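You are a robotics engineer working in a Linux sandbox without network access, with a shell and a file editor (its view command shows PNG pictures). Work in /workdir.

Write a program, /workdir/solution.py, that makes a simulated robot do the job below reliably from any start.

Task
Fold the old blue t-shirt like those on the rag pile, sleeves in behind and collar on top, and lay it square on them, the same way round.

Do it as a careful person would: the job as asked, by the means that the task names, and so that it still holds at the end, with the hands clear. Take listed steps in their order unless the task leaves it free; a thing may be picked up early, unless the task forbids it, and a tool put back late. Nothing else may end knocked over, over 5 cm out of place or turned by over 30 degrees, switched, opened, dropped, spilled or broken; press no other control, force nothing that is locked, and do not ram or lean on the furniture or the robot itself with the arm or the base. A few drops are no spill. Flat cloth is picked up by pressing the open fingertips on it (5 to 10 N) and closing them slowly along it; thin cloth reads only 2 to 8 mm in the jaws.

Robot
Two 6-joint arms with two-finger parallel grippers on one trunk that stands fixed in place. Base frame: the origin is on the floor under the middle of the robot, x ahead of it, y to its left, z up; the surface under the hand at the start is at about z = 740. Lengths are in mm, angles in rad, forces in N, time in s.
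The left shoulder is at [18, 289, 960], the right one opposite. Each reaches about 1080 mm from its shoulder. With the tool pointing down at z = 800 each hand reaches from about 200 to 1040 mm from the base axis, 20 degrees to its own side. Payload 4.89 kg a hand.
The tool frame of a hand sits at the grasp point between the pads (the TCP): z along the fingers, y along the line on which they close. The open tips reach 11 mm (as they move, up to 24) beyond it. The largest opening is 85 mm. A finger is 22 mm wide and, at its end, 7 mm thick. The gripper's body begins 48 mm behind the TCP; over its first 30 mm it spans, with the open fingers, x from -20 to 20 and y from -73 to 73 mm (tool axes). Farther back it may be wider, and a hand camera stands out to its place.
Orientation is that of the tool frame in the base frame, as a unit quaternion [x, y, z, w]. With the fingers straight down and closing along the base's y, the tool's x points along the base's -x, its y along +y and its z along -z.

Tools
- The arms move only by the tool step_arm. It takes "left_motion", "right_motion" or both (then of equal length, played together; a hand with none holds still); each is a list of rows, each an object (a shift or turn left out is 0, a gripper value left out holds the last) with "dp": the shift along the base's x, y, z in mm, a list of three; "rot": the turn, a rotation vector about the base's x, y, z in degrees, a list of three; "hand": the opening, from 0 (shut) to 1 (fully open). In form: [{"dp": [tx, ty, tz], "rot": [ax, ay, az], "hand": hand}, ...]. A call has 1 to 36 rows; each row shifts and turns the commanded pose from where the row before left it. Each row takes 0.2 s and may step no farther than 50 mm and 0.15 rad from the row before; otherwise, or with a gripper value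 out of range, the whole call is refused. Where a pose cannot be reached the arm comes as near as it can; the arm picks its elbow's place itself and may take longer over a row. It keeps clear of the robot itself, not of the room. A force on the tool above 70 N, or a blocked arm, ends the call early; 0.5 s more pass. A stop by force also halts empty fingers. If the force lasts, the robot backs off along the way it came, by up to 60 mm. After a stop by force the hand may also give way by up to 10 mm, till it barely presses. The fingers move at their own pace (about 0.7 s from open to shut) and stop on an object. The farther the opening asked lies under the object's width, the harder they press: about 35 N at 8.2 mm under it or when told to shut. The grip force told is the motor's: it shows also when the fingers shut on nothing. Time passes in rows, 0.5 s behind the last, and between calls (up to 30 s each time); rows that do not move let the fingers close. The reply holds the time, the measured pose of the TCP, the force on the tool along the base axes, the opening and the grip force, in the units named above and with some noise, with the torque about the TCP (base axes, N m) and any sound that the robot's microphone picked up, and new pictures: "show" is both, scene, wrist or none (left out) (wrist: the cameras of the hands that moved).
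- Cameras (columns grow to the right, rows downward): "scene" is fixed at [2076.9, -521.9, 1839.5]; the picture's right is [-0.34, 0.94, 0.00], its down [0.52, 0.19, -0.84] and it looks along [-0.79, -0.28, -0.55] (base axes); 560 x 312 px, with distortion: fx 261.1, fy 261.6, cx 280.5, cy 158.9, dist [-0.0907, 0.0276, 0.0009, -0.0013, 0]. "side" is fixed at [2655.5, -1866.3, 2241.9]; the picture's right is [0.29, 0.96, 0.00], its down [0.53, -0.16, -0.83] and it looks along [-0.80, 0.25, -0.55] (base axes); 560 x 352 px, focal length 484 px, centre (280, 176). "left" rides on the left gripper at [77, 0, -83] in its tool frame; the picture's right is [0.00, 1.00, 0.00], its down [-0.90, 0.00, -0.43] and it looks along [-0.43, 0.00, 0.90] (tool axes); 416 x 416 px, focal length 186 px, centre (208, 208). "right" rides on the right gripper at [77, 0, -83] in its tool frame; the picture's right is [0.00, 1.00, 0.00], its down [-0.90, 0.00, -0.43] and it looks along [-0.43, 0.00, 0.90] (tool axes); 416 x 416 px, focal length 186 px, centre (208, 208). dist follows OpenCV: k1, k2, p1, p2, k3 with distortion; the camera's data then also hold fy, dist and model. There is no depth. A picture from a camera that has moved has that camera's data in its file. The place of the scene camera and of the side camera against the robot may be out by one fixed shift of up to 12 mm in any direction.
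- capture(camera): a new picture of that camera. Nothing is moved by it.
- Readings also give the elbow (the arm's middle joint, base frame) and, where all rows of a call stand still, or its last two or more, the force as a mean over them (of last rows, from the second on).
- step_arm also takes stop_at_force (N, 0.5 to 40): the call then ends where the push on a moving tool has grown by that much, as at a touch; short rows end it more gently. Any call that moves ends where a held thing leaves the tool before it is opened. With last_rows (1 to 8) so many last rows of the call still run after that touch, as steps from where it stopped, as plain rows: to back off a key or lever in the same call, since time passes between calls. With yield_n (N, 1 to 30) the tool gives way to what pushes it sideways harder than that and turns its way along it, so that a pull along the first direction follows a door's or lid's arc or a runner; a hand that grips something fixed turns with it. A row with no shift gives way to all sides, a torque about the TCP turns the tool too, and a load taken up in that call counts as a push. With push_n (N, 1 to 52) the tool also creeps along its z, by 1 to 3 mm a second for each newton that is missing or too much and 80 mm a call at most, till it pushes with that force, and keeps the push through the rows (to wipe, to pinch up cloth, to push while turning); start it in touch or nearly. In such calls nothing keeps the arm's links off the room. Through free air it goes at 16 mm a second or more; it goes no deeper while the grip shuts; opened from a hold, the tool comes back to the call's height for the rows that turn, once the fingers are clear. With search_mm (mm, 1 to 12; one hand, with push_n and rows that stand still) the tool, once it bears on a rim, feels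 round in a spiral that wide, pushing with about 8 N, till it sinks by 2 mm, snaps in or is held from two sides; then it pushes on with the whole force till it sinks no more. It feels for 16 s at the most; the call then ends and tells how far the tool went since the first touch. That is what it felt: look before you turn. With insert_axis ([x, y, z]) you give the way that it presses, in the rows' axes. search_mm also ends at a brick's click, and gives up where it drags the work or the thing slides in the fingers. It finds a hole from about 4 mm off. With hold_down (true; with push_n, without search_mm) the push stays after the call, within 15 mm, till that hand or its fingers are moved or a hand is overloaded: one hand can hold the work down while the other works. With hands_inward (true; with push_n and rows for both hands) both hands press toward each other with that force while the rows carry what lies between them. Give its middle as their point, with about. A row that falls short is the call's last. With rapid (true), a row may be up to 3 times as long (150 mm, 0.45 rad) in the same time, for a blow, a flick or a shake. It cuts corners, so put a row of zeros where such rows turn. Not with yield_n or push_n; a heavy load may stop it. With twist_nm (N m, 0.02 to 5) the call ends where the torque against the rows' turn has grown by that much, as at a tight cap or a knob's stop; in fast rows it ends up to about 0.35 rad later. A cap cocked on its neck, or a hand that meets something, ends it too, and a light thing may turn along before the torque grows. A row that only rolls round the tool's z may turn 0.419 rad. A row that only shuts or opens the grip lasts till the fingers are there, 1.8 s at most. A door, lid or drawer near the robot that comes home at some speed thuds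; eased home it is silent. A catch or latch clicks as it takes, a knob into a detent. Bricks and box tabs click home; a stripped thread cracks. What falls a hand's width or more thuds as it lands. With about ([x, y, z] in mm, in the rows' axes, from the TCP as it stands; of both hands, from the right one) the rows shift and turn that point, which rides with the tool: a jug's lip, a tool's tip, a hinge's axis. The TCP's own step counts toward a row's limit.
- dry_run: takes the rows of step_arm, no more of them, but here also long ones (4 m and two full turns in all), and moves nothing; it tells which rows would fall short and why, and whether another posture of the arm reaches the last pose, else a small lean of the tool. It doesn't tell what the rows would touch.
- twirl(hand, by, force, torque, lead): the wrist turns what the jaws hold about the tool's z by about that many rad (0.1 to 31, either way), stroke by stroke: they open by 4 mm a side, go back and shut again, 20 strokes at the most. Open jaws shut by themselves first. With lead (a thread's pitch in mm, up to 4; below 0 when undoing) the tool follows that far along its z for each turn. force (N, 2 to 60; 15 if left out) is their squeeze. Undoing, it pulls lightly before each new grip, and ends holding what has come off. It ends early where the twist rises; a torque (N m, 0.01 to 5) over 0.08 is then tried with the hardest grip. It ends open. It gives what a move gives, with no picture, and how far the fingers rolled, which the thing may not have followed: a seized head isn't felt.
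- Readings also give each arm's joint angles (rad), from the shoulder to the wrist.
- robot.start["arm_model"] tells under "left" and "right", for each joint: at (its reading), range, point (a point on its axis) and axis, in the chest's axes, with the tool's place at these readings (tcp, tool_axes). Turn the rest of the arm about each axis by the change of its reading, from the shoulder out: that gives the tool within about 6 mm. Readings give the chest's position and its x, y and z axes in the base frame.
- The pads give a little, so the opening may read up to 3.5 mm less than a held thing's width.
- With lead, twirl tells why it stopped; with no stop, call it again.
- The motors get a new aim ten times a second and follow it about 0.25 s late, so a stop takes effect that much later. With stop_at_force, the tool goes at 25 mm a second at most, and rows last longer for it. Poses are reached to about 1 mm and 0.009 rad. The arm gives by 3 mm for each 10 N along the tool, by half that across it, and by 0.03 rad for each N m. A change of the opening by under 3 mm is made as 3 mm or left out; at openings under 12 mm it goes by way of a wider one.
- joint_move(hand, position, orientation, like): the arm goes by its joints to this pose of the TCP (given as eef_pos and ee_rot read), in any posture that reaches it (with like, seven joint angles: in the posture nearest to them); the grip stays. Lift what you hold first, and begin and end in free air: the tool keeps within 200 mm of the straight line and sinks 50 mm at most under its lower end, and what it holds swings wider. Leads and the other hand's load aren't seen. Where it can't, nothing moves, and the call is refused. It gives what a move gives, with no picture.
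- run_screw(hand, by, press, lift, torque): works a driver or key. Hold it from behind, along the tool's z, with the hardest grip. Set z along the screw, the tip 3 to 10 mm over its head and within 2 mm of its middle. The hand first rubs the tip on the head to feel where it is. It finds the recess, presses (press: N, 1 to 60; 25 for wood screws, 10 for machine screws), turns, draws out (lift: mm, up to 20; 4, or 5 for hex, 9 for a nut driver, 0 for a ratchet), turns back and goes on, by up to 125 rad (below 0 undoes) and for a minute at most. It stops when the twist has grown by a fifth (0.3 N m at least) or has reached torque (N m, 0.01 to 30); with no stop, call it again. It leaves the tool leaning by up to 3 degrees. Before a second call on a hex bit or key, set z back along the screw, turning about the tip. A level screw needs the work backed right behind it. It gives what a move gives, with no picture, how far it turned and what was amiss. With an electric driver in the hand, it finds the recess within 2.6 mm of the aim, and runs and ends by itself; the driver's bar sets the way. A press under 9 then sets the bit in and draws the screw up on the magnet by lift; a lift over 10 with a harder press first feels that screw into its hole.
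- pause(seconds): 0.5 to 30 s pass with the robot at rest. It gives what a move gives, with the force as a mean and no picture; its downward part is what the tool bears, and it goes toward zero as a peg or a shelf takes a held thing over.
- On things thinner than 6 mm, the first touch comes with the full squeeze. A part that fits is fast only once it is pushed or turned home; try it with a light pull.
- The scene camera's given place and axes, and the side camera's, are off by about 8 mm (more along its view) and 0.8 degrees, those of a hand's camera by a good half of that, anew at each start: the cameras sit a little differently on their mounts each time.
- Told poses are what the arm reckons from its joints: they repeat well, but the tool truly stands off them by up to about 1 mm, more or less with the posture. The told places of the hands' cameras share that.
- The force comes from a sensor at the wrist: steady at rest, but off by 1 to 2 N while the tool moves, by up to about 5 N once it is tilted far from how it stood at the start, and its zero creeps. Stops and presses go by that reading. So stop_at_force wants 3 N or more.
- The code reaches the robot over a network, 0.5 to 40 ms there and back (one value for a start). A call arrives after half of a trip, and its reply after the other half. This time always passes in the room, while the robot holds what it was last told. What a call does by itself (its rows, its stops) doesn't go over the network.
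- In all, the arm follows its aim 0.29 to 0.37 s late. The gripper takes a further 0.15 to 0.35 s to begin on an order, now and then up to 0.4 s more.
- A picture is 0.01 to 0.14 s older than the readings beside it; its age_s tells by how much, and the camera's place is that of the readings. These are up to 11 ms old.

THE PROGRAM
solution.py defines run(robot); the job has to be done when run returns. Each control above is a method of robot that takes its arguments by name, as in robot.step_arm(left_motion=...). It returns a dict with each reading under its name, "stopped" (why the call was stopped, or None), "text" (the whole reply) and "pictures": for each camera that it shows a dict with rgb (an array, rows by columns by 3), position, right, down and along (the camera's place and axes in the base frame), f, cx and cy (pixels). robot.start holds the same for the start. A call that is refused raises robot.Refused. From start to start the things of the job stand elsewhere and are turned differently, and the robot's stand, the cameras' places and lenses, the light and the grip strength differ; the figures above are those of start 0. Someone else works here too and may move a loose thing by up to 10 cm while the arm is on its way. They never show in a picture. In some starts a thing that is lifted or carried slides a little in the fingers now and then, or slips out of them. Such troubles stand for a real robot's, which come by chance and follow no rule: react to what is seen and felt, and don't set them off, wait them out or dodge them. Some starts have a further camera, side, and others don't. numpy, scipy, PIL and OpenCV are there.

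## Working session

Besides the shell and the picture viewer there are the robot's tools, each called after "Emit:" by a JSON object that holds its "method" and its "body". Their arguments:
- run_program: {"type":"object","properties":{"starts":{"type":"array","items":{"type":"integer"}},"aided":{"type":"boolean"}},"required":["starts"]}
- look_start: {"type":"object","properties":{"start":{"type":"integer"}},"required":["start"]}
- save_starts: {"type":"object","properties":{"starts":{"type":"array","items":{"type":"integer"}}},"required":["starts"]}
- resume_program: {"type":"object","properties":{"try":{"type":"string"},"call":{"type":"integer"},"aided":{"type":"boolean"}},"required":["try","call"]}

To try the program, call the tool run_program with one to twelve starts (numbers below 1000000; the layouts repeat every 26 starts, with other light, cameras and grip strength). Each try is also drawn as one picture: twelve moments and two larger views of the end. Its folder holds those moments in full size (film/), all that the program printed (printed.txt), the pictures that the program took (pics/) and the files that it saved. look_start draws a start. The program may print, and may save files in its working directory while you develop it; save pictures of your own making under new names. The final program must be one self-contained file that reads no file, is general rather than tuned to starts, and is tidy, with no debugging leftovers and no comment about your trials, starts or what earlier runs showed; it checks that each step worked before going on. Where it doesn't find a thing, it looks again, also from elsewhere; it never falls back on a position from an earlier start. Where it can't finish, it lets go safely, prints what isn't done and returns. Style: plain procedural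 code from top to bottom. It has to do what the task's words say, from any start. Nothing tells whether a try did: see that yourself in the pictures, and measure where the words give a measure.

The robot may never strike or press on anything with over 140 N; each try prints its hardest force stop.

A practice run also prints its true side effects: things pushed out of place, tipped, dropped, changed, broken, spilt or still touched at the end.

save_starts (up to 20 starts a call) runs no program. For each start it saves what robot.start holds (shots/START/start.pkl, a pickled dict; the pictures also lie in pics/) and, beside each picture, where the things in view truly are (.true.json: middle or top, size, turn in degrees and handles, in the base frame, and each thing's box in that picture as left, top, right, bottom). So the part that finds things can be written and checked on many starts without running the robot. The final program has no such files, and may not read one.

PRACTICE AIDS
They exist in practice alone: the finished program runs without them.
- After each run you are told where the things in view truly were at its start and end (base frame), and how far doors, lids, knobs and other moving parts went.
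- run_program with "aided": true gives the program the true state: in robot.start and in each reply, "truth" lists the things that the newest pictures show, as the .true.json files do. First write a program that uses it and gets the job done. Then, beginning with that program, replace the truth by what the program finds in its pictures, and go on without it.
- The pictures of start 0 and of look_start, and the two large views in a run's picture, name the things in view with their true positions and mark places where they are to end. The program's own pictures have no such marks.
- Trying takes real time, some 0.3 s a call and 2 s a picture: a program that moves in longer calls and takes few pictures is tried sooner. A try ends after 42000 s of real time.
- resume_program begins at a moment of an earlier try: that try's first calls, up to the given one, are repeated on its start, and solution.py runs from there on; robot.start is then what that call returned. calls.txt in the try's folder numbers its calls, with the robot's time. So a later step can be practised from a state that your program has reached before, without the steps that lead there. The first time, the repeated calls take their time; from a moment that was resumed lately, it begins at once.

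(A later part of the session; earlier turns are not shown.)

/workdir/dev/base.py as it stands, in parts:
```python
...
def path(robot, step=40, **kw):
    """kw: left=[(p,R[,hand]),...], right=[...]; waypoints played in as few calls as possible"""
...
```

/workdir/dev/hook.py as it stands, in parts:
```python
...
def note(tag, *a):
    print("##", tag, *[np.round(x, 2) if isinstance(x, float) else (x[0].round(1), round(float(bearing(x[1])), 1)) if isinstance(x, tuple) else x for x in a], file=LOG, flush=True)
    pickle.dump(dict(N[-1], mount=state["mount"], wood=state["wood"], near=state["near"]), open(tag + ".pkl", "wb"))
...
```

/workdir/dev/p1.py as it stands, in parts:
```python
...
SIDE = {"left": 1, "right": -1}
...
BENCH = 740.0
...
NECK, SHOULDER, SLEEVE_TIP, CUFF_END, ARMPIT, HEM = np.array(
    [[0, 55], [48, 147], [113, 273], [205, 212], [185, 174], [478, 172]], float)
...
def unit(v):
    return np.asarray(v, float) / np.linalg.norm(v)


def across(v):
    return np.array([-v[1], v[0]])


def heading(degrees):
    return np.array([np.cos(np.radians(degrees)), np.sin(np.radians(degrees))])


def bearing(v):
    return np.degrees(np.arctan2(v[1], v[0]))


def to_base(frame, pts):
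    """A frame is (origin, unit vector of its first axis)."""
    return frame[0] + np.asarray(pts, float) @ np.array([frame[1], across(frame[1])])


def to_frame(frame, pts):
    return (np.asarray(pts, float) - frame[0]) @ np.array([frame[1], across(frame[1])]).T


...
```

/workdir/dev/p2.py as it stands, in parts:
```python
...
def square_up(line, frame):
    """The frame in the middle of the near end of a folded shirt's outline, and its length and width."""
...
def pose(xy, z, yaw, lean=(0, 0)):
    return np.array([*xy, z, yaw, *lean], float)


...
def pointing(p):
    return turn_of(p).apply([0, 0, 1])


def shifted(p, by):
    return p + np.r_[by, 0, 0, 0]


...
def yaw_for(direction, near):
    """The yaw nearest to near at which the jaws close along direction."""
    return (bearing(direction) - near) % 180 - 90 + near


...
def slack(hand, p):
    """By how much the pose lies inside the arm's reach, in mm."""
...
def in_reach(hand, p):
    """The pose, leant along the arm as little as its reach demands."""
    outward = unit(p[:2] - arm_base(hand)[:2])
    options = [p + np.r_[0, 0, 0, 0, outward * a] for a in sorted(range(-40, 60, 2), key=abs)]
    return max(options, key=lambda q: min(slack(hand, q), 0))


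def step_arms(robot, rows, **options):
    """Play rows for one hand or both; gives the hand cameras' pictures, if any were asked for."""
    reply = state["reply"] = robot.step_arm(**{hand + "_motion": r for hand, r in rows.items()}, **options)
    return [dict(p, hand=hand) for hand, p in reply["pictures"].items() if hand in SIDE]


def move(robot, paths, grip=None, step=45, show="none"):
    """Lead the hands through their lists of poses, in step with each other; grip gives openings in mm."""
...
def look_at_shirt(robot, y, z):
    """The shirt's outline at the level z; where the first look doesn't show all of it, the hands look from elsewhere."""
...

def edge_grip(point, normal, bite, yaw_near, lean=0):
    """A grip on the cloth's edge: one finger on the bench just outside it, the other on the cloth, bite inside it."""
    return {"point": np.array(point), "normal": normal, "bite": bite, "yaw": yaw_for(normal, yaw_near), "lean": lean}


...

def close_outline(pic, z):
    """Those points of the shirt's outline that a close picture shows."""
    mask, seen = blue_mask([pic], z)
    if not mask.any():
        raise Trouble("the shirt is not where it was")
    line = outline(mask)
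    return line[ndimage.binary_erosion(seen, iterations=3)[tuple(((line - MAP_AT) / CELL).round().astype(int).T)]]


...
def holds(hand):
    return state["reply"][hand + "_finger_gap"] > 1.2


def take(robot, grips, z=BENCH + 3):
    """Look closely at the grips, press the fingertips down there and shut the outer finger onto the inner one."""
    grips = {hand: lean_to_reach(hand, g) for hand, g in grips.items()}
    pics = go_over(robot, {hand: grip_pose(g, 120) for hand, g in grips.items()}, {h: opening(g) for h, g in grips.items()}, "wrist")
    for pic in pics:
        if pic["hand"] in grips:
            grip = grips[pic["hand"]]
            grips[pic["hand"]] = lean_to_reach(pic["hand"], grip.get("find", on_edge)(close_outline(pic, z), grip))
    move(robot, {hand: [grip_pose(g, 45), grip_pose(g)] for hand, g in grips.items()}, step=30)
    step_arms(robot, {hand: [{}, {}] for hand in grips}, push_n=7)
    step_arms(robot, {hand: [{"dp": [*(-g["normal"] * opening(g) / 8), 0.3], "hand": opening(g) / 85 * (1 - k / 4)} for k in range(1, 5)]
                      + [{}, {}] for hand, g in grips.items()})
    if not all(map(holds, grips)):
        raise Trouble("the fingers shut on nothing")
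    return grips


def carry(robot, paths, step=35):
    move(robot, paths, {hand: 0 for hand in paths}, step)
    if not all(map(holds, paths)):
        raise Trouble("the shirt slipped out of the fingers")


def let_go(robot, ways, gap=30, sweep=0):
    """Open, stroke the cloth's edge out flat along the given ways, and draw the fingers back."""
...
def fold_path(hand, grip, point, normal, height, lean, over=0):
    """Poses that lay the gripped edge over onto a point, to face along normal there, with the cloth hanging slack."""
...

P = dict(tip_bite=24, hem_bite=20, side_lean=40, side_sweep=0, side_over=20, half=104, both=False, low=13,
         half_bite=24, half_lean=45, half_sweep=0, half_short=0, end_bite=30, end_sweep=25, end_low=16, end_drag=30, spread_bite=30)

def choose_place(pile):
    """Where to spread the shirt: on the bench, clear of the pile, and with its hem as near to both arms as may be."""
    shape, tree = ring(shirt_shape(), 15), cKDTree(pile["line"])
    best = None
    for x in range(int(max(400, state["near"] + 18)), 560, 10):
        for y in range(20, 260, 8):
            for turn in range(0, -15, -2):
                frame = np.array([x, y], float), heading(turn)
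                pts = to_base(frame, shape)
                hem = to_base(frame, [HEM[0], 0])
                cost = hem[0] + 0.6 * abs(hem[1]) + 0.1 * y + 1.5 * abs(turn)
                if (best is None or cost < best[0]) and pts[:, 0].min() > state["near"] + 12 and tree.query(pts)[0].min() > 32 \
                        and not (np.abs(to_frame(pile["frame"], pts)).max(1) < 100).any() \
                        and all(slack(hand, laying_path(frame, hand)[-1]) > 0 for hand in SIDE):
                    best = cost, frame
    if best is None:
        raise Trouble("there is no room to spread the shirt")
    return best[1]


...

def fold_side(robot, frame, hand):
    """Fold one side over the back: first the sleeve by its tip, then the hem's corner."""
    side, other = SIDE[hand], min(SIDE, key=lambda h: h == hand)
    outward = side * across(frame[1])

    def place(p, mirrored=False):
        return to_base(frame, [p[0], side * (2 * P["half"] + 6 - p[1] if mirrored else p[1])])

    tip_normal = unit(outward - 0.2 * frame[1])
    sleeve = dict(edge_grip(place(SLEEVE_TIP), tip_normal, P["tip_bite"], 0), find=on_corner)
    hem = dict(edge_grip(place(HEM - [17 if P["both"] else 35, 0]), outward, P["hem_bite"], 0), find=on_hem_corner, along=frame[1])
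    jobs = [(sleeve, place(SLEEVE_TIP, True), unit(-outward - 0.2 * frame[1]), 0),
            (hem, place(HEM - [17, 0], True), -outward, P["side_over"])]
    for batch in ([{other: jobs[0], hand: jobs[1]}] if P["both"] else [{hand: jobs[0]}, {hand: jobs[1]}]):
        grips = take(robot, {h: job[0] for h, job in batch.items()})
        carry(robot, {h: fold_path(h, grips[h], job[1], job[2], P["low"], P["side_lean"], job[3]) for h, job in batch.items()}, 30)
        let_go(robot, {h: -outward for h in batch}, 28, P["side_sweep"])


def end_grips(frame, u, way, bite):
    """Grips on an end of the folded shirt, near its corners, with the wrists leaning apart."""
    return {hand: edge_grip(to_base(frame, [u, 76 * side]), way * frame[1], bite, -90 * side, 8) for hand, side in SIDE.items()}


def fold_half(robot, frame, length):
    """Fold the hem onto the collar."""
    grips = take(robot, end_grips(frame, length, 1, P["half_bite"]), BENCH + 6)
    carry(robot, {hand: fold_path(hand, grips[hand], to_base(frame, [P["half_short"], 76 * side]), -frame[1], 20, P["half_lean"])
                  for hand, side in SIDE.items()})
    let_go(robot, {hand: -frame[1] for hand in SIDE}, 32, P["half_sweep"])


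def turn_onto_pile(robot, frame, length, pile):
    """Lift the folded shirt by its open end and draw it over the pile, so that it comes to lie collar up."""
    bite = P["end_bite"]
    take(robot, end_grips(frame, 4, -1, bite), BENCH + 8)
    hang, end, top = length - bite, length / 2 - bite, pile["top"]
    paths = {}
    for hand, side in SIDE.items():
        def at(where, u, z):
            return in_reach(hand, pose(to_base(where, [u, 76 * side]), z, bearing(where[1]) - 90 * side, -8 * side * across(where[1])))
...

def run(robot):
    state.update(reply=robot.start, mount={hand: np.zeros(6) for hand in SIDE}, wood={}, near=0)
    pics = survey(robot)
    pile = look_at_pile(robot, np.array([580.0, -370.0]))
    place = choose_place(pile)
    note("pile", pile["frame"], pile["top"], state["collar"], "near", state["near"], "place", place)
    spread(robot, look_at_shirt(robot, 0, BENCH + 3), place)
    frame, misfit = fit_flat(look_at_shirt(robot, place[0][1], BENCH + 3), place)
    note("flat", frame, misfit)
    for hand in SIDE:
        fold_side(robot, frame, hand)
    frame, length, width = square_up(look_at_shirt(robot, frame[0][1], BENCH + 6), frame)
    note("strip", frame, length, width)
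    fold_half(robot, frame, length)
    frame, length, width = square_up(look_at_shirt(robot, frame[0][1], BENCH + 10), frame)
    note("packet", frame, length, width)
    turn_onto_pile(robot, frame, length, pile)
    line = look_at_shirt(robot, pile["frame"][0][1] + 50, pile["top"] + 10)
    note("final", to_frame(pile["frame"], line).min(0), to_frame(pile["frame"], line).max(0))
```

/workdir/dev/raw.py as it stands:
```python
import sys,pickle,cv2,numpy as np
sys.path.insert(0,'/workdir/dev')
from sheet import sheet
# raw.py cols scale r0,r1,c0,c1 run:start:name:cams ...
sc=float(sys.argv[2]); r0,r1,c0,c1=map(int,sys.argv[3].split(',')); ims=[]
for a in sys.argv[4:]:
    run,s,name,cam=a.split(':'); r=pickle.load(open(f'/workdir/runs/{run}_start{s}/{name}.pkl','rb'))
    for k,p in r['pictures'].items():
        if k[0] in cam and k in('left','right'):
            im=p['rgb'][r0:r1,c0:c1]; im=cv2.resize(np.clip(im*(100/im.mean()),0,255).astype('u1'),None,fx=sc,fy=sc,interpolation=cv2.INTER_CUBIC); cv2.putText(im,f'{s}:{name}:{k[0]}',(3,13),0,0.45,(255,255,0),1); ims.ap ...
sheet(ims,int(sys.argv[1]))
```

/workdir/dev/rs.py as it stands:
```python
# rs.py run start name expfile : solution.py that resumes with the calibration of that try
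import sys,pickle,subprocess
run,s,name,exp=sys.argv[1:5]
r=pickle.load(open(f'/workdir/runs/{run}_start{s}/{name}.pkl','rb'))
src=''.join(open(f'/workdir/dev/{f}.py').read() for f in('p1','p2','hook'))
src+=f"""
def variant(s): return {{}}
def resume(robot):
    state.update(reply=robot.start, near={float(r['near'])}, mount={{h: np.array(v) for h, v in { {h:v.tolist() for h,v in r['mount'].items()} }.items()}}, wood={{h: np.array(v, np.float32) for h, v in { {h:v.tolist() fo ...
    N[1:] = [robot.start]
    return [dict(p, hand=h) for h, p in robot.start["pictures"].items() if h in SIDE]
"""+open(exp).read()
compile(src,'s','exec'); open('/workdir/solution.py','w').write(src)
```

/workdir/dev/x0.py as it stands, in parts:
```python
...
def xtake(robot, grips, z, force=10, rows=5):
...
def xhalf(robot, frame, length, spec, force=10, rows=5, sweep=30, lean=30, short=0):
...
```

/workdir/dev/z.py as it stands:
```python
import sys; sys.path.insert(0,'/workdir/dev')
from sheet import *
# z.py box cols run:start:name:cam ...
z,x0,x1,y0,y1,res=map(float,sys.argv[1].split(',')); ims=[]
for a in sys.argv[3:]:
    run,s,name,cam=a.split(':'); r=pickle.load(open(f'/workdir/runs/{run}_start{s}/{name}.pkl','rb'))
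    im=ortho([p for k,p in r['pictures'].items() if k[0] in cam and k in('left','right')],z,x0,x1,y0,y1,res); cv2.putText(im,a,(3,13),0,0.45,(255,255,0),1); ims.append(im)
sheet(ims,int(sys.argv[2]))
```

View /workdir/dev/m1.png

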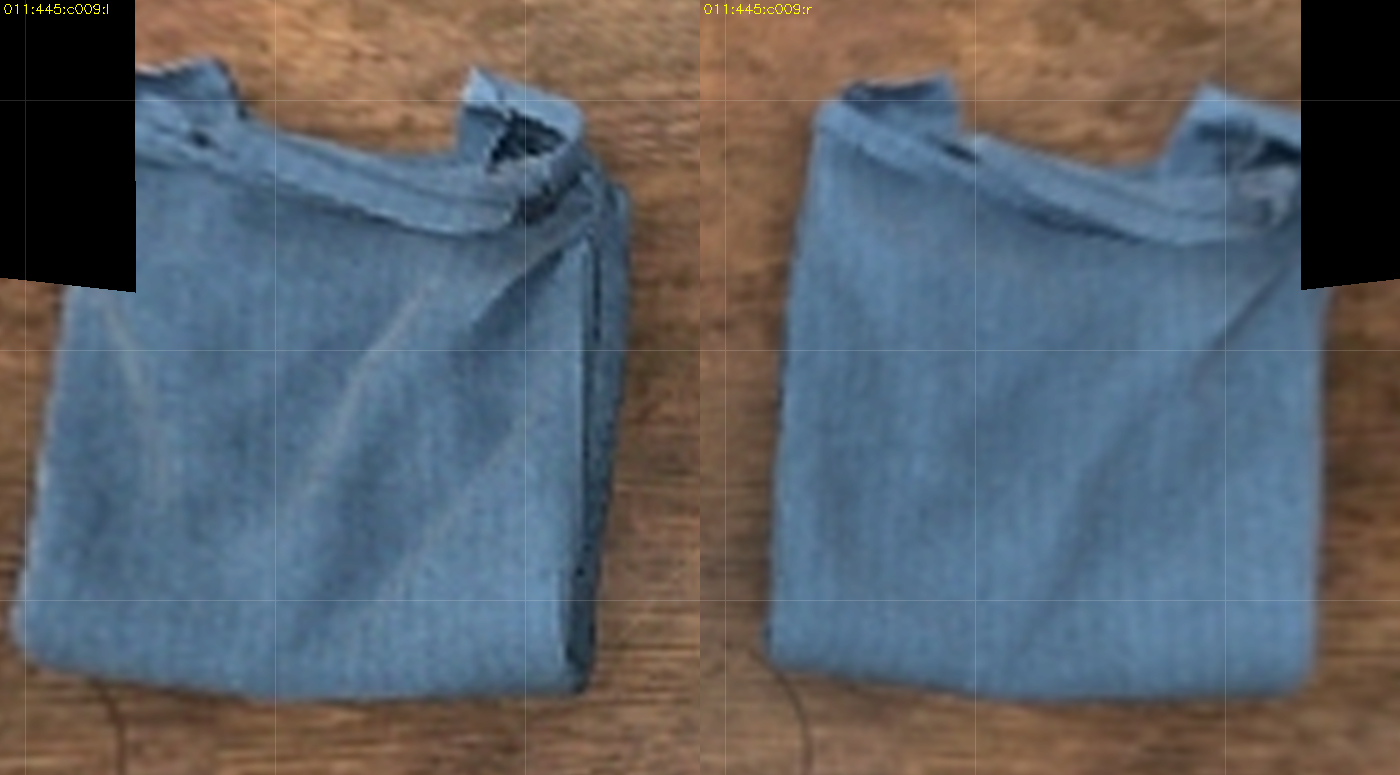

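```bash
cd /workdir; grep '##' runs/010_start445/log.txt; cat dev/mock.py | head -40
cat >> dev/x0.py <<'EOF'
def xflip(robot, frame, length, pile, spec, force=10, sweep=25, drag=30, low=16, lean=0, v=76, u0=4):
    grips = {h: dict(g, **spec) for h, g in end_grips(frame, u0, -1, 24).items()}
    for h, s in SIDE.items(): grips[h]["point"] = to_base(frame, [u0, v * s])
    grips = xtake(robot, grips, BENCH + 6, force)
    bite = spec["gap"] - spec["outer"] + 8
    hang, end, top = length - bite, length / 2 - bite, pile["top"]
    paths = {}
    for hand, side in SIDE.items():
        def at(where, u, z, l=0):
            return in_reach(hand, pose(to_base(where, [u, v * side]), z, bearing(where[1]) - 90 * side, -8 * side * across(where[1]) - l * where[1]))
        first = -length / 2 - drag
        paths[hand] = [at(frame, bite + 0.4 * hang, BENCH + 0.55 * hang), at(frame, bite + 0.7 * hang, top + hang + 25),
                       at(pile["frame"], first, top + hang + 25), at(pile["frame"], first, top + hang - 20),
                       at(pile["frame"], first + 0.4 * hang, top + 0.75 * hang), at(pile["frame"], end - 0.25 * hang, top + 0.3 * hang, lean / 2),
                       at(pile["frame"], end, top + low, lean)]
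    for a, b in ((0, 2), (2, 4), (4, 7)):
        move(robot, {h: p[a:b] for h, p in paths.items()}, {h: 0 for h in SIDE}, 35 if a < 4 else 28, "both")
    let_go(robot, {hand: pile["frame"][1] for hand in SIDE}, 36, sweep)
    line = look_at_shirt(robot, pile["frame"][0][1] + 50, pile["top"] + 10)
    note("final", to_frame(pile["frame"], line).min(0), to_frame(pile["frame"], line).max(0))
EOF
```

```text
## pile (array([ 529.4, -407.4]), -2.5) 798.8 [1.  0.2 0.1 0.1] near 284.0 place (array([400.,  20.]), -2.0)
## flat (array([398.2,  22. ]), -2.9) 19.34
## strip (array([395.6,  37.3]), -4.6) 494.0 209.16
# kinematic dry run of the motion code with no pictures
import sys; sys.path.insert(0,'/workdir/dev')
exec(open('/workdir/solution.py').read())
class M:
    def __init__(s):
        s.start=pickle.load(open('/workdir/shots/3/start.pkl','rb')); s.r={k:v for k,v in s.start.items() if k!='pictures'}; s.r['pictures']={}; s.r['stopped']=None; s.rows=0
    def step_arm(s,**k):
        for h in SIDE:
            rows=k.get(h+'_motion',[]); assert len(rows)<=36
            for row in rows:
                assert np.linalg.norm(row.get('dp',[0]))<=50 and np.linalg.norm(row.get('rot',[0]))<=8.59,row
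                s.r[h+'_eef_pos']=(np.array(s.r[h+'_eef_pos'])+row.get('dp',0)).tolist(); s.r[h+'_ee_rot']=(Rot.from_rotvec(row.get('rot',[0,0,0]),degrees=True)*Rot.from_quat(s.r[h+'_ee_rot'])).as_quat().tolist()
        state['reply']=s.r
        print(len(k.get('left_motion',k.get('right_motion'))),*[f"{h[0]}{pose_now(h).round().astype(int).tolist()} {slack(h,pose_now(h)):.0f}" for h in SIDE if h+'_motion' in k])
        return s.r
if __name__=='__main__':
    m=M(); state.update(reply=m.r,near=285); P.update(variant(int(sys.argv[1])))
    fr=(np.array([400.,40]),heading(-4)); pile={'frame':(np.array([603.,-465]),heading(-5)),'top':802}
    for h in SIDE: fold_side(m,fr,h)
    print('half'); fold_half(m,fr,478); print('turn'); turn_onto_pile(m,fr,244,pile)
```

```bash
cd /workdir; cp dev/x0.py dev/x.py; cat >> dev/x.py <<'EOF'
PILE={"frame":(np.array([529.4,-407.4]),heading(-2.5)),"top":802}
def _run(robot):
    resume(robot); frame=(np.array([395.6,37.3]),heading(-4.6))
    g=dict(outer=7,gap=46,share=1,tilt=10,dz=-2)
    frame,length=xhalf(robot,frame,486,dict(left=g,right=g),short=-8)
    xflip(robot,frame,length,PILE,dict(outer=7,gap=54,share=1,tilt=12,dz=-2))
EOF
python3 dev/rs.py 010 445 strip dev/x.py
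```

```text
(no output)
```

Emit:
{"method": "resume_program", "body": {"try": "010_start445", "call": 44, "aided": true}}

```text
start 445: the program ran to its end; ended at 103 s after 1 calls; force stops 0; side effects: none; picture: runs/012_start445/film.png
truly, at the start (base frame, mm): blue t-shirt middle [493.0, -52.0, 753.0], its own corners (two of the hem, then the upper outer ends) [[459.0, 84.0, 742.0], [445.0, -88.0, 741.0], [597.0, -201.0, 741.0], [554.0, 169.0, 742.0]], the middle of its top edge [645.0, -21.0, 758.0], 44% lying open; folded white t-shirt middle [530.0, -405.0, 792.0], turned -94.0 degrees; folded green t-shirt middle [532.0, -414.0, 771.0], turned -93.0 degrees; folded grey t-shirt middle [538.0, -410.0, 750.0], turned -95.0 degrees; cardboard sign middle [815.0, -385.0, 772.0], turned -90.0 degrees
truly, at the end (base frame, mm): blue t-shirt middle [628.0, 19.0, 746.0], its own corners (two of the hem, then the upper outer ends) [[882.0, 51.0, 763.0], [871.0, -50.0, 754.0], [513.0, 79.0, 758.0], [503.0, -8.0, 754.0]], the middle of its top edge [414.0, 37.0, 742.0], 55% lying open; penetrating oil can middle [1120.0, -150.0, 1041.0], turned 90.0 degrees; cardboard sign middle [815.0, -385.0, 772.0], turned -90.0 degrees; lid middle [1120.0, -150.0, 1113.0], turned 90.0 degrees; knee pad middle [850.0, 505.0, 775.0], turned -82.0 degrees
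FAILED the left hand did not get to [892.  90. 868. -95. -11.  -7.]
```

```bash
cd /workdir; cat runs/012_start445/log.txt | cut -c1-300
```

```text
{'tip_bite': 24, 'hem_bite': 20, 'side_lean': 40, 'side_sweep': 0, 'side_over': 20, 'half': 104, 'both': False, 'low': 13, 'half_bite': 24, 'half_lean': 45, 'half_sweep': 0, 'half_short': 0, 'end_bite': 30, 'end_sweep': 25, 'end_low': 16, 'end_drag': 30, 'spread_bite': 30}
1 xhalf/xtake t=102.8 real=9 l[872, 98, 911] F-0.4 gap45.9 g0 r[880, -98, 891] F-0.1 gap45.6 g0  left hand out of reach, approached as far as the arm can: row 9 (row 9: joint 3 at its end (1 is at the shoulder); short by 32.0 mm and 0.017 rad)
Traceback (most recent call last):
  File "solution.py", line 676, in run
    try: _run(Spy(robot))
         ~~~~^^^^^^^^^^^^
  File "solution.py", line 735, in _run
    frame,length=xhalf(robot,frame,486,dict(left=g,right=g),short=-8)
                 ~~~~~^^^^^^^^^^^^^^^^^^^^^^^^^^^^^^^^^^^^^^^^^^^^^^^
  File "solution.py", line 703, in xhalf
    grips = xtake(robot, grips, BENCH + 4, force, rows)
  File "solution.py", line 692, in xtake
    pics = go_over(robot, {h: xpose(g, 120) for h, g in grips.items()}, {h: g["gap"] for h, g in grips.items()}, "wrist")
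  File "solution.py", line 361, in go_over
    return move(robot, paths, {hand: grip.get(hand, 85) for hand in SIDE}, show=show)
  File "solution.py", line 350, in move
    raise Trouble(f"the {hand} hand did not get to {goal.round()}")
<run_path>.Trouble: the left hand did not get to [892.  90. 868. -95. -11.  -7.]
```

```bash
cd /workdir; cat > dev/t6.py <<'EOF'
exec(open('/workdir/dev/p1.py').read()+open('/workdir/dev/p2.py').read())
import json,glob
for y in (0,40,80):
  for lean in (8,20,35,45):
    out=[]
    for tilt in (0,3,6,10):
        best=0
        for x in range(800,1050,2):
            if all(slack(h,pose((x-15,y+76*s),745,0,(-tilt,-s*lean)))>0 for h,s in SIDE.items()): best=x
        out.append(best)
    print(y,lean,out)
EOF
python3 dev/t6.py; ls shots; python3 - <<'EOF'
import json,glob
print(open(glob.glob('/workdir/shots/3/pics/*scene.true.json')[0]).read()[:1500])
EOF
ls dev
```

```text
0 8 [938, 924, 908, 890]
0 20 [956, 942, 928, 908]
0 35 [972, 958, 946, 926]
0 45 [978, 966, 952, 934]
40 8 [922, 908, 894, 874]
40 20 [944, 930, 916, 896]
40 35 [962, 950, 936, 918]
40 45 [970, 958, 946, 928]
80 8 [904, 890, 876, 858]
80 20 [928, 914, 902, 882]
80 35 [950, 938, 924, 906]
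80 45 [960, 948, 936, 918]
0
1
10
11
12
13
14
15
16
17
18
19
2
20
21
22
23
24
25
3
4
5
6
7
8
9
{"time_s": 0.0, "things": [{"name": "blue t-shirt", "centre": [493.0, -52.0, 753.0], "corners": [[346.0, -19.0, 743.0], [588.0, -209.0, 742.0], [681.0, -35.0, 754.0], [544.0, 175.0, 743.0]], "top_z": 791.0, "own_corners": [[459.0, 84.0, 742.0], [445.0, -88.0, 741.0], [597.0, -201.0, 741.0], [554.0, 169.0, 742.0]], "lies_open": 0.44, "neck": [645.0, -21.0, 758.0], "box": [402, 134, 447, 156]}, {"name": "folded white t-shirt", "centre": [530.0, -405.0, 792.0], "size": [215.0, 244.0, 21.0], "yaw": -94.0, "tilt": 0, "foot_top_z": [781.0, 802.0], "box": [371, 136, 403, 155]}, {"name": "folded green t-shirt", "centre": [532.0, -414.0, 771.0], "size": [215.0, 244.0, 21.0], "yaw": -93.0, "tilt": 0, "foot_top_z": [759.0, 783.0], "box": [369, 139, 401, 156]}, {"name": "folded grey t-shirt", "centre": [538.0, -410.0, 750.0], "size": [215.0, 244.0, 21.0], "yaw": -95.0, "tilt": 0, "foot_top_z": [738.0, 762.0], "box": [371, 147, 401, 159]}, {"name": "knee pad", "centre": [850.0, 505.0, 775.0], "size": [155.0, 210.0, 70.0], "yaw": -82.0, "tilt": 0, "foot_top_z": [740.0, 810.0], "box": [493, 153, 524, 175]}]}
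base.py
base2.py
crop.py
fake.py
hook.py
lines.pkl
m.png
m1.png
m2.png
mk.sh
mock.py
mont.py
orth.py
ov.py
ov0.png
ov1.png
ov2.png
ov3.png
p1.py
p2.py
raw.py
rs.py
see.py
sheet.py
stages.py
t1.py
t2.py
t3.py
t4.py
t5.py
t6.py
var.py
x.py
x0.py
z.py
```

```bash
cd /workdir; python3 - <<'EOF'
s=open('dev/p2.py').read()
a=s.index('def edge_grip('); b=s.index('def close_outline(')
s=s[:a]+'''def edge_grip(point, normal, bite, yaw_near, lean=0, tilt=0):
    """A grip on the cloth's edge: one finger on the bench just outside it, the other on the cloth, bite inside it.

    The hand may lean sideways for reach. For many layers it is tilted, so that the outer finger still meets the bench.
    """
    return {"point": np.array(point), "normal": normal, "bite": bite, "yaw": yaw_for(normal, yaw_near), "lean": lean, "tilt": tilt}


def opening(grip):
    return grip["bite"] + 7


def grip_pose(grip, height=0):
    """The open hand over its grip."""
    middle = grip["point"] - grip["normal"] * (grip["bite"] - opening(grip) / 2)
    z = BENCH + 3 + 11 * abs(np.sin(np.radians(grip["lean"]))) + (opening(grip) / 2 + 7) * np.sin(np.radians(grip["tilt"]))
    p = pose(middle, z, grip["yaw"], grip["lean"] * heading(grip["yaw"]) - grip["tilt"] * (1 - height / 120) * grip["normal"])
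    return shifted(p, -height * pointing(p))


def lean_to_reach(hand, grip):
    options = [dict(grip, lean=grip["lean"] + a) for a in sorted(range(-36, 37, 2), key=abs)]
    return max(options, key=lambda g: min(0, *[slack(hand, grip_pose(g, height)) for height in (0, 45, 120)]))


'''+s[b:]
s=s.replace('''    step_arms(robot, {hand: [{}, {}] for hand in grips}, push_n=7)
    step_arms(robot, {hand: [{"dp": [*(-g["normal"] * opening(g) / 8), 0.3], "hand": opening(g) / 85 * (1 - k / 4)} for k in range(1, 5)]
                      + [{}, {}] for hand, g in grips.items()})''','''    step_arms(robot, {hand: [{}, {}, {}] for hand in grips}, push_n=7, show=P["show"])
    step_arms(robot, {hand: [{"dp": [*(-g["normal"] * opening(g) / 10), 0.25 - 0.04 * g["tilt"]], "hand": opening(g) / 85 * (1 - k / 5)}
                             for k in range(1, 6)] + [{}, {}] for hand, g in grips.items()}, show=P["show"])''')
s=s.replace('''_finger_gap"] > 1.2''','''_finger_gap"] > 0.7''')
s=s.replace('''    move(robot, paths, {hand: 0 for hand in paths}, step)
''','''    move(robot, paths, {hand: 0 for hand in paths}, step, P["show"])
''')
a=s.index('P = dict('); b=s.index('def choose_place(')
s=s[:a]+'''P = dict(tip_bite=24, hem_bite=20, side_lean=25, side_sweep=20, side_over=0, half=100, low=13, show="none",
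         half_bite=40, half_tilt=6, half_lean=30, half_sweep=30, half_short=-8, end_bite=47, end_tilt=13, end_sweep=30, end_low=16, end_drag=30,
         end_lean=0, spread_bite=30)


'''+s[b:]
a=s.index('def fold_side('); b=s.index('def run(')
s=s[:a]+'''def fold_side(robot, frame, hand):
    """Fold one side over the back: first the sleeve by its tip, then the hem's corner."""
    side = SIDE[hand]
    outward = side * across(frame[1])

    def place(p, mirrored=False):
        return to_base(frame, [p[0], side * (2 * P["half"] + 6 - p[1] if mirrored else p[1])])

    tip_normal = unit(outward - 0.2 * frame[1])
    sleeve = dict(edge_grip(place(SLEEVE_TIP), tip_normal, P["tip_bite"], 0), find=on_corner)
    hem = dict(edge_grip(place(HEM - [35, 0]), outward, P["hem_bite"], 0), find=on_hem_corner, along=frame[1])
    for grip, point, normal in ((sleeve, place(SLEEVE_TIP, True), unit(-outward - 0.2 * frame[1])), (hem, place(HEM - [17, 0], True), -outward)):
        grip = take(robot, {hand: grip})[hand]
        carry(robot, {hand: fold_path(hand, grip, point, normal, P["low"], P["side_lean"])}, 30)
        let_go(robot, {hand: -outward}, 28, P["side_sweep"])


def end_grips(frame, u, way, bite, tilt):
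    """Grips on an end of the folded shirt, near its corners, with the wrists leaning apart."""
    return {hand: edge_grip(to_base(frame, [u, 76 * side]), way * frame[1], bite, -90 * side, 8, tilt) for hand, side in SIDE.items()}


def fold_half(robot, frame, length):
    """Fold the hem onto the collar."""
    grips = take(robot, end_grips(frame, length - 8, 1, P["half_bite"], P["half_tilt"]), BENCH + 4)
    paths = {hand: fold_path(hand, grips[hand], to_base(frame, [P["half_short"], 76 * side]), -frame[1], 20, P["half_lean"])
             for hand, side in SIDE.items()}
    carry(robot, {hand: path[:2] for hand, path in paths.items()})
    carry(robot, {hand: path[2:] for hand, path in paths.items()})
    let_go(robot, {hand: -frame[1] for hand in SIDE}, 36, P["half_sweep"])


def turn_onto_pile(robot, frame, length, pile):
    """Lift the folded shirt by its open end and draw it over the pile, so that it comes to lie collar up."""
    take(robot, end_grips(frame, 4, -1, P["end_bite"], P["end_tilt"]), BENCH + 6)
    bite = P["end_bite"] + 6
    hang, end, top = length - bite, length / 2 - bite, pile["top"]
    paths = {}
    for hand, side in SIDE.items():
        def at(where, u, z, lean=0):
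            return in_reach(hand, pose(to_base(where, [u, 76 * side]), z, bearing(where[1]) - 90 * side,
                                       -8 * side * across(where[1]) - lean * where[1]))
        first = -length / 2 - P["end_drag"]
        paths[hand] = [at(frame, bite + 0.4 * hang, BENCH + 0.55 * hang), at(frame, bite + 0.7 * hang, top + hang + 25),
                       at(pile["frame"], first, top + hang + 25), at(pile["frame"], first, top + hang - 20),
                       at(pile["frame"], first + 0.4 * hang, top + 0.75 * hang),
                       at(pile["frame"], end - 0.25 * hang, top + 0.3 * hang, P["end_lean"] / 2),
                       at(pile["frame"], end, top + P["end_low"], P["end_lean"])]
    carry(robot, {hand: path[:2] for hand, path in paths.items()})
    carry(robot, {hand: path[2:4] for hand, path in paths.items()})
    carry(robot, {hand: path[4:] for hand, path in paths.items()}, 28)
    let_go(robot, {hand: pile["frame"][1] for hand in SIDE}, 36, P["end_sweep"])


'''+s[b:]
open('dev/p2.py','w').write(s)
EOF
cat > dev/x.py <<'EOF'
PILE={"frame":(np.array([529.4,-407.4]),heading(-2.5)),"top":802}
def _run(robot):
    resume(robot); frame=(np.array([395.6,37.3]),heading(-4.6)); P["show"]="wrist"; pile=PILE
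    fold_half(robot,frame,494)
    frame, length, width = square_up(look_at_shirt(robot, frame[0][1], BENCH + 10), frame)
    note("packet", frame, length, width)
    P["show"]="both"
    turn_onto_pile(robot, frame, length, pile)
    line = look_at_shirt(robot, pile["frame"][0][1] + 50, pile["top"] + 10)
    note("final", to_frame(pile["frame"], line).min(0), to_frame(pile["frame"], line).max(0))
EOF
python3 dev/rs.py 010 445 strip dev/x.py; python3 dev/mock.py 0
```

```text
7 l[533, 296, 863, 7, 0, 0] 217 r[500, -440, 980, 45, 0, 0] 168
5 l[533, 296, 743, 7, 0, 0] 217
3 l[533, 296, 743, 7, 0, 0] 217
7 l[535, 281, 744, 7, 0, 0] 223
16 l[514, -12, 757, -15, 2, 25] 210
1 l[514, -12, 757, -15, 2, 25] 210
6 l[512, -48, 864, -15, 2, 25] 162
10 l[853, 174, 863, -4, 0, 0] 69 r[500, -440, 980, 45, 0, 0] 168
5 l[853, 174, 743, -4, 0, 0] 87
3 l[853, 174, 743, -4, 0, 0] 87
7 l[853, 161, 744, -4, 0, 0] 83
8 l[864, 62, 757, -4, 3, 22] 0
1 l[864, 62, 757, -4, 3, 22] 0
6 l[860, 27, 864, -4, 10, 19] 9
13 l[500, 440, 980, -45, 0, 0] 168 r[496, -232, 863, -15, 0, 0] 203
5 r[496, -232, 743, -15, 0, 0] 203
3 r[496, -232, 743, -15, 0, 0] 203
7 r[500, -217, 744, -15, 0, 0] 213
16 r[520, 75, 757, 7, -2, -25] 144
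1 r[520, 75, 757, 7, -2, -25] 144
6 r[523, 112, 864, 7, -2, -25] 94
10 l[500, 440, 980, -45, 0, 0] 168 r[830, -156, 863, -4, 0, 0] 85
5 r[830, -156, 743, -4, 0, 0] 103
3 r[830, -156, 743, -4, 0, 0] 103
7 r[831, -143, 744, -4, 0, 0] 98
8 r[856, -46, 757, -4, 3, -20] 5
1 r[856, -46, 757, -4, 3, -20] 5
6 r[856, -12, 865, -4, 8, -17] 2
half
14 l[859, 101, 867, -94, -1, -8] 50 r[846, -84, 867, 86, 1, 8] 62
5 l[858, 84, 748, -94, -7, -8] 35 r[847, -67, 748, 86, -5, 8] 45
3 l[858, 84, 748, -94, -7, -8] 35 r[847, -67, 748, 86, -5, 8] 45
7 l[834, 86, 748, -94, -7, -8] 58 r[824, -66, 748, 86, -5, 8] 67
10 l[636, 100, 957, -94, 3, -8] 237 r[625, -52, 957, 86, 5, 8] 228
8 l[437, 114, 768, -94, 23, -10] 106 r[427, -38, 768, 86, 24, 6] 165
1 l[437, 114, 768, -94, 23, -10] 106 r[427, -38, 768, 86, 24, 6] 165
7 l[391, 122, 874, -94, 23, -10] 69 r[380, -40, 874, 86, 24, 6] 137
turn
4 l[430, 131, 871, -94, -1, -8] 178 r[417, -54, 871, 86, 1, 8] 212
5 l[429, 114, 752, -94, 12, -9] 138 r[419, -37, 752, 86, 14, 7] 187
3 l[429, 114, 752, -94, 12, -9] 138 r[419, -37, 752, 86, 14, 7] 187
7 l[456, 112, 751, -94, 12, -9] 160 r[446, -39, 751, 86, 14, 7] 203
10 l[592, 103, 1018, -94, -1, -8] 225 r[581, -49, 1018, 86, 1, 8] 215
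17 l[458, -376, 973, -95, -1, -8] 13 r[445, -527, 973, 85, 1, 8] 136
11 l[678, -395, 818, -95, 13, -25] 7 r[665, -547, 818, 85, 1, 8] 283
1 l[678, -395, 818, -95, 13, -25] 7 r[665, -547, 818, 85, 1, 8] 283
7 l[700, -381, 923, -95, 15, -29] 7 r[695, -555, 928, 85, 1, 8] 218
```

Emit:
{"method": "resume_program", "body": {"try": "010_start445", "call": 44, "aided": true}}

```text
start 445: the program ran to its end; ended at 143 s after 19 calls; force stops 0; side effects: none; picture: runs/013_start445/film.png
truly, at the start (base frame, mm): blue t-shirt middle [493.0, -52.0, 753.0], its own corners (two of the hem, then the upper outer ends) [[459.0, 84.0, 742.0], [445.0, -88.0, 741.0], [597.0, -201.0, 741.0], [554.0, 169.0, 742.0]], the middle of its top edge [645.0, -21.0, 758.0], 44% lying open; folded white t-shirt middle [530.0, -405.0, 792.0], turned -94.0 degrees; folded green t-shirt middle [532.0, -414.0, 771.0], turned -93.0 degrees; folded grey t-shirt middle [538.0, -410.0, 750.0], turned -95.0 degrees; cardboard sign middle [815.0, -385.0, 772.0], turned -90.0 degrees
truly, at the end (base frame, mm): blue t-shirt middle [486.0, -427.0, 814.0], its own corners (two of the hem, then the upper outer ends) [[600.0, -350.0, 822.0], [610.0, -475.0, 838.0], [495.0, -365.0, 817.0], [495.0, -454.0, 814.0]], the middle of its top edge [534.0, -487.0, 824.0], 29% lying open; folded white t-shirt middle [537.0, -404.0, 792.0], turned -92.0 degrees; folded green t-shirt middle [532.0, -414.0, 771.0], turned -93.0 degrees; folded grey t-shirt middle [538.0, -410.0, 750.0], turned -95.0 degrees; cardboard sign middle [815.0, -385.0, 772.0], turned -90.0 degrees
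```

```bash
cd /workdir; cat runs/013_start445/log.txt | cut -c1-300; ls runs/013_start445
```

```text
{'tip_bite': 24, 'hem_bite': 20, 'side_lean': 25, 'side_sweep': 20, 'side_over': 0, 'half': 100, 'low': 13, 'show': 'none', 'half_bite': 40, 'half_tilt': 6, 'half_lean': 30, 'half_sweep': 30, 'half_short': -8, 'end_bite': 47, 'end_tilt': 13, 'end_sweep': 30, 'end_low': 16, 'end_drag': 30, 'end_lean'
1 fold_half/take t=102.3 real=8 l[871, 95, 890] F-0.1 gap47.1 g0 r[856, -97, 890] F0.7 gap47.7 g0 
2 fold_half/take t=104.3 real=13 l[866, 80, 772] F0.0 gap47.1 g0 r[865, -79, 772] F0.1 gap47.7 g0 
3 fold_half/take t=105.6 real=26 l[865, 78, 766] F5.2 gap47.1 g1 r[865, -78, 765] F3.9 gap47.7 g0 
4 fold_half/take t=107.7 real=59 l[843, 80, 769] F10.2 gap5.6 g26 r[842, -76, 768] F8.1 gap4.7 g41 
5 fold_half/carry t=111.1 real=110 l[634, 97, 978] F-0.4 gap4.3 g41 r[627, -60, 983] F0.8 gap4.3 g41 
6 fold_half/carry t=113.8 real=155 l[424, 114, 787] F1.8 gap4.3 g41 r[412, -44, 787] F1.2 gap4.3 g41 
7 fold_half/let_go t=115.3 real=173 l[424, 114, 787] F1.5 gap36.3 g0 r[412, -44, 787] F1.2 gap36.3 g0 
8 fold_half/let_go t=117.5 real=193 l[378, 123, 893] F0.3 gap36.3 g0 r[365, -45, 892] F0.4 gap36.3 g0 
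9 _run/look_at_shirt t=119.8 real=196 l[620, 148, 1134] F-0.2 gap85.2 g0 r[620, -72, 1134] F0.4 gap85.2 g0 
## packet (array([380.4,  36.6]), -3.8) 248.75 212.9
10 turn_onto_pile/take t=122.3 real=199 l[411, 130, 896] F0.0 gap54.2 g0 r[398, -60, 896] F0.9 gap53.9 g0 
11 turn_onto_pile/take t=124.4 real=209 l[405, 115, 775] F0.5 gap54.2 g0 r[398, -45, 775] F0.7 gap53.9 g0 
12 turn_onto_pile/take t=125.7 real=226 l[406, 114, 770] F0.3 gap54.2 g0 r[400, -44, 770] F1.1 gap53.9 g0 
13 turn_onto_pile/take t=128.4 real=274 l[435, 112, 770] F5.8 gap5.6 g30 r[426, -45, 771] F7.9 gap7.1 g16 
14 turn_onto_pile/carry t=131.2 real=322 l[574, 104, 1044] F-0.7 gap5.3 g28 r[565, -55, 1044] F-0.5 gap6.8 g14 
15 turn_onto_pile/carry t=135.1 real=384 l[379, -322, 1002] F0.2 gap5.3 g28 r[371, -479, 1002] F0.3 gap6.8 g14 
16 turn_onto_pile/carry t=138.0 real=445 l[604, -331, 843] F0.5 gap5.3 g28 r[598, -490, 842] F0.7 gap6.8 g14 
17 turn_onto_pile/let_go t=139.5 real=471 l[604, -331, 843] F0.1 gap36.0 g0 r[598, -490, 842] F0.4 gap36.0 g0 
18 turn_onto_pile/let_go t=141.6 real=493 l[632, -325, 952] F-0.3 gap36.0 g0 r[627, -497, 952] F-0.6 gap36.0 g0 
19 _run/look_at_shirt t=143.3 real=496 l[617, -244, 1133] F-0.1 gap85.2 g0 r[620, -468, 1133] F-0.7 gap85.2 g0 
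## final [-161.5 -114.6] [114.2 109.6]
c001.pkl
c003.pkl
c004.pkl
c005.pkl
c006.pkl
c009.pkl
c010.pkl
c012.pkl
c013.pkl
c014.pkl
c015.pkl
c016.pkl
c019.pkl
calls.txt
film
film.png
final.pkl
log.txt
packet.pkl
pics
printed.txt
solution.py
```

```bash
cd /workdir; python3 dev/raw.py 6 1.1 60,360,58,358 013:445:c009:lr 013:445:c010:lr 013:445:c012:lr 013:445:c013:lr 013:445:c014:lr 013:445:c015:lr 013:445:c016:lr 013:445:c019:lr
```

```text
(no output)
```

View /workdir/dev/m.png

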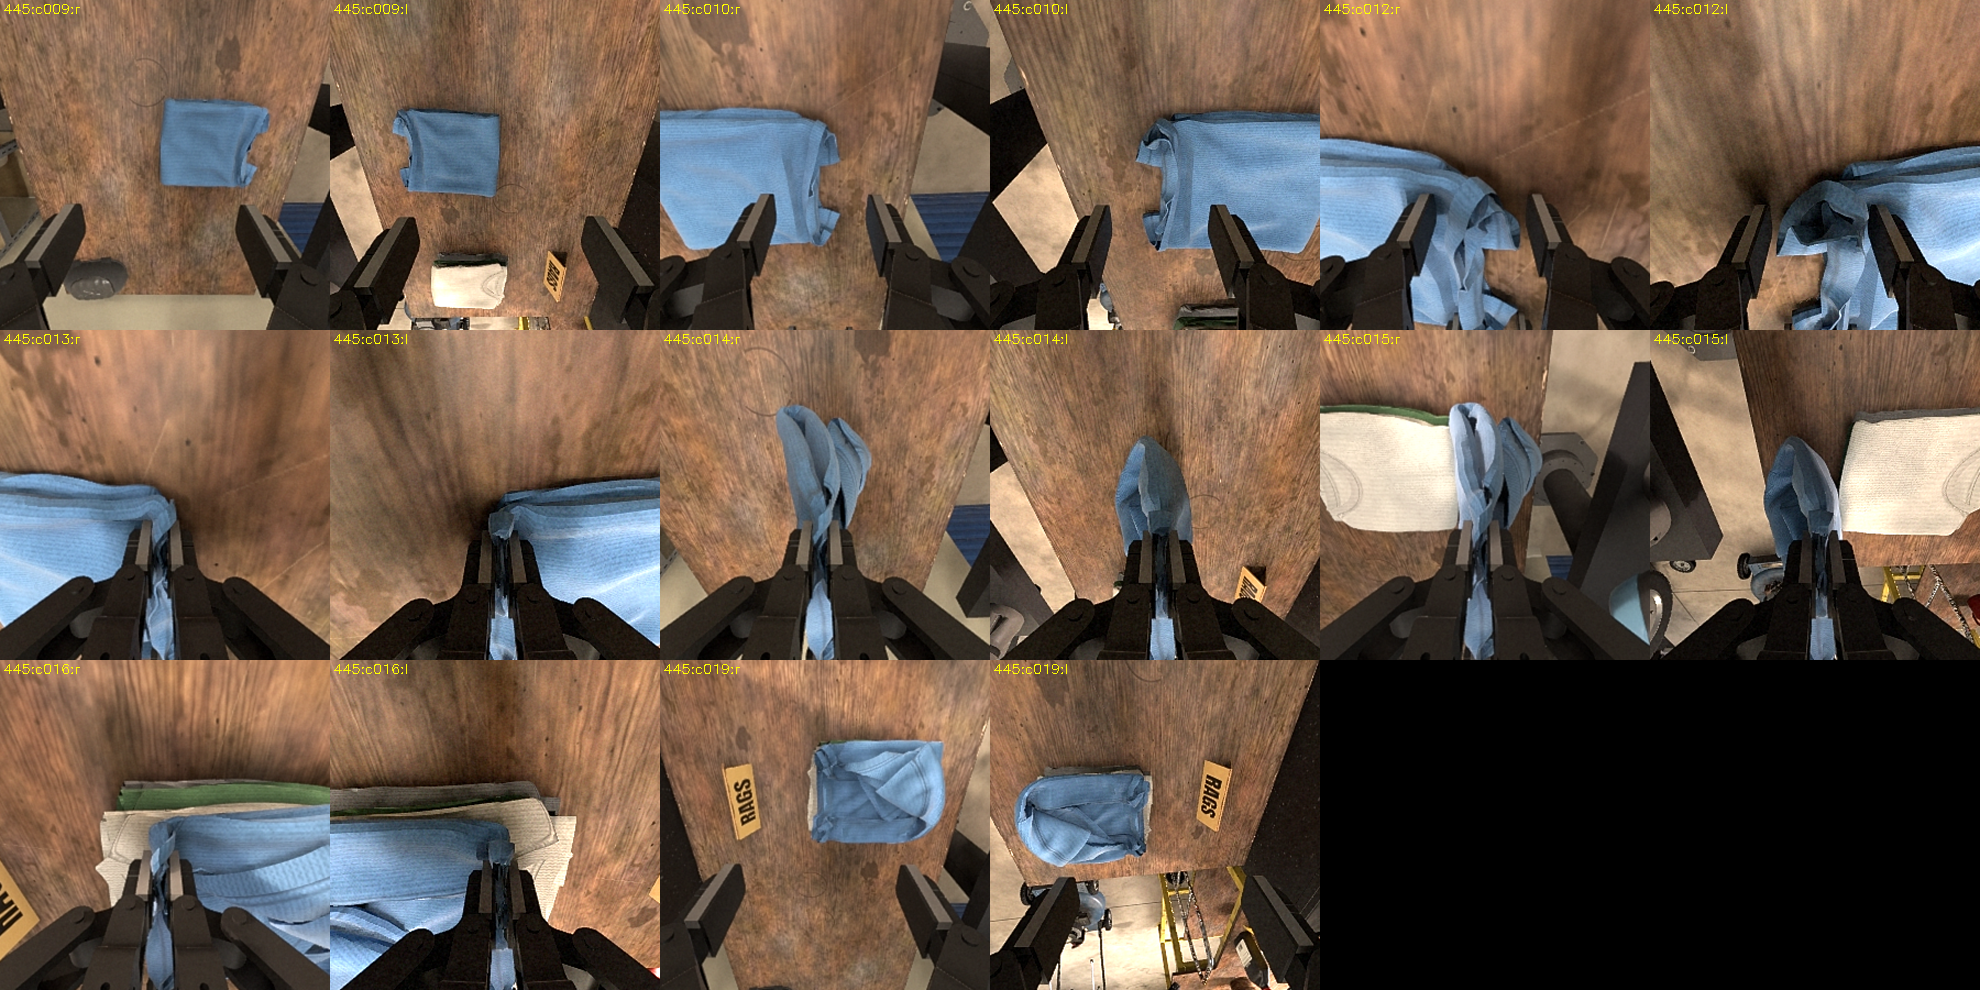

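View /workdir/runs/013_start445/film.png

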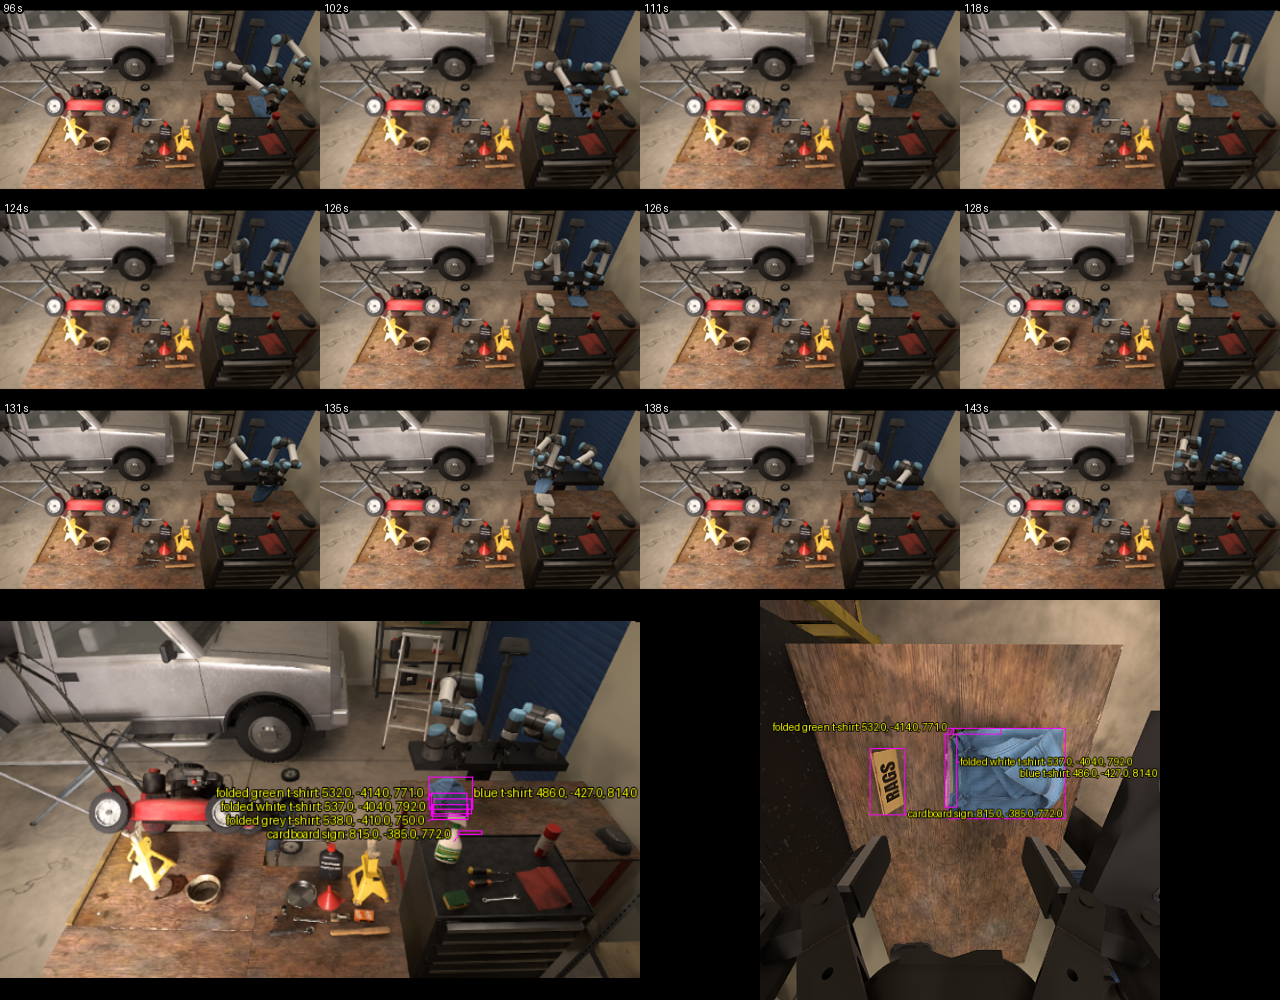

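```bash
cd /workdir; python3 dev/raw.py 4 2.6 130,330,110,300 013:445:c010:lr 013:445:c012:lr 013:445:c013:lr 013:445:c014:lr; cp dev/m.png dev/m1.png;  python3 dev/z.py 752,360,670,-110,170,0.5 2 013:445:c009:l 013:445:c009:r; cp dev/m.png dev/m2.png;  python3 dev/z.py 820,340,680,-560,-250,0.5 2 013:445:c019:l 013:445:c019:r
```

```text
(no output)
```

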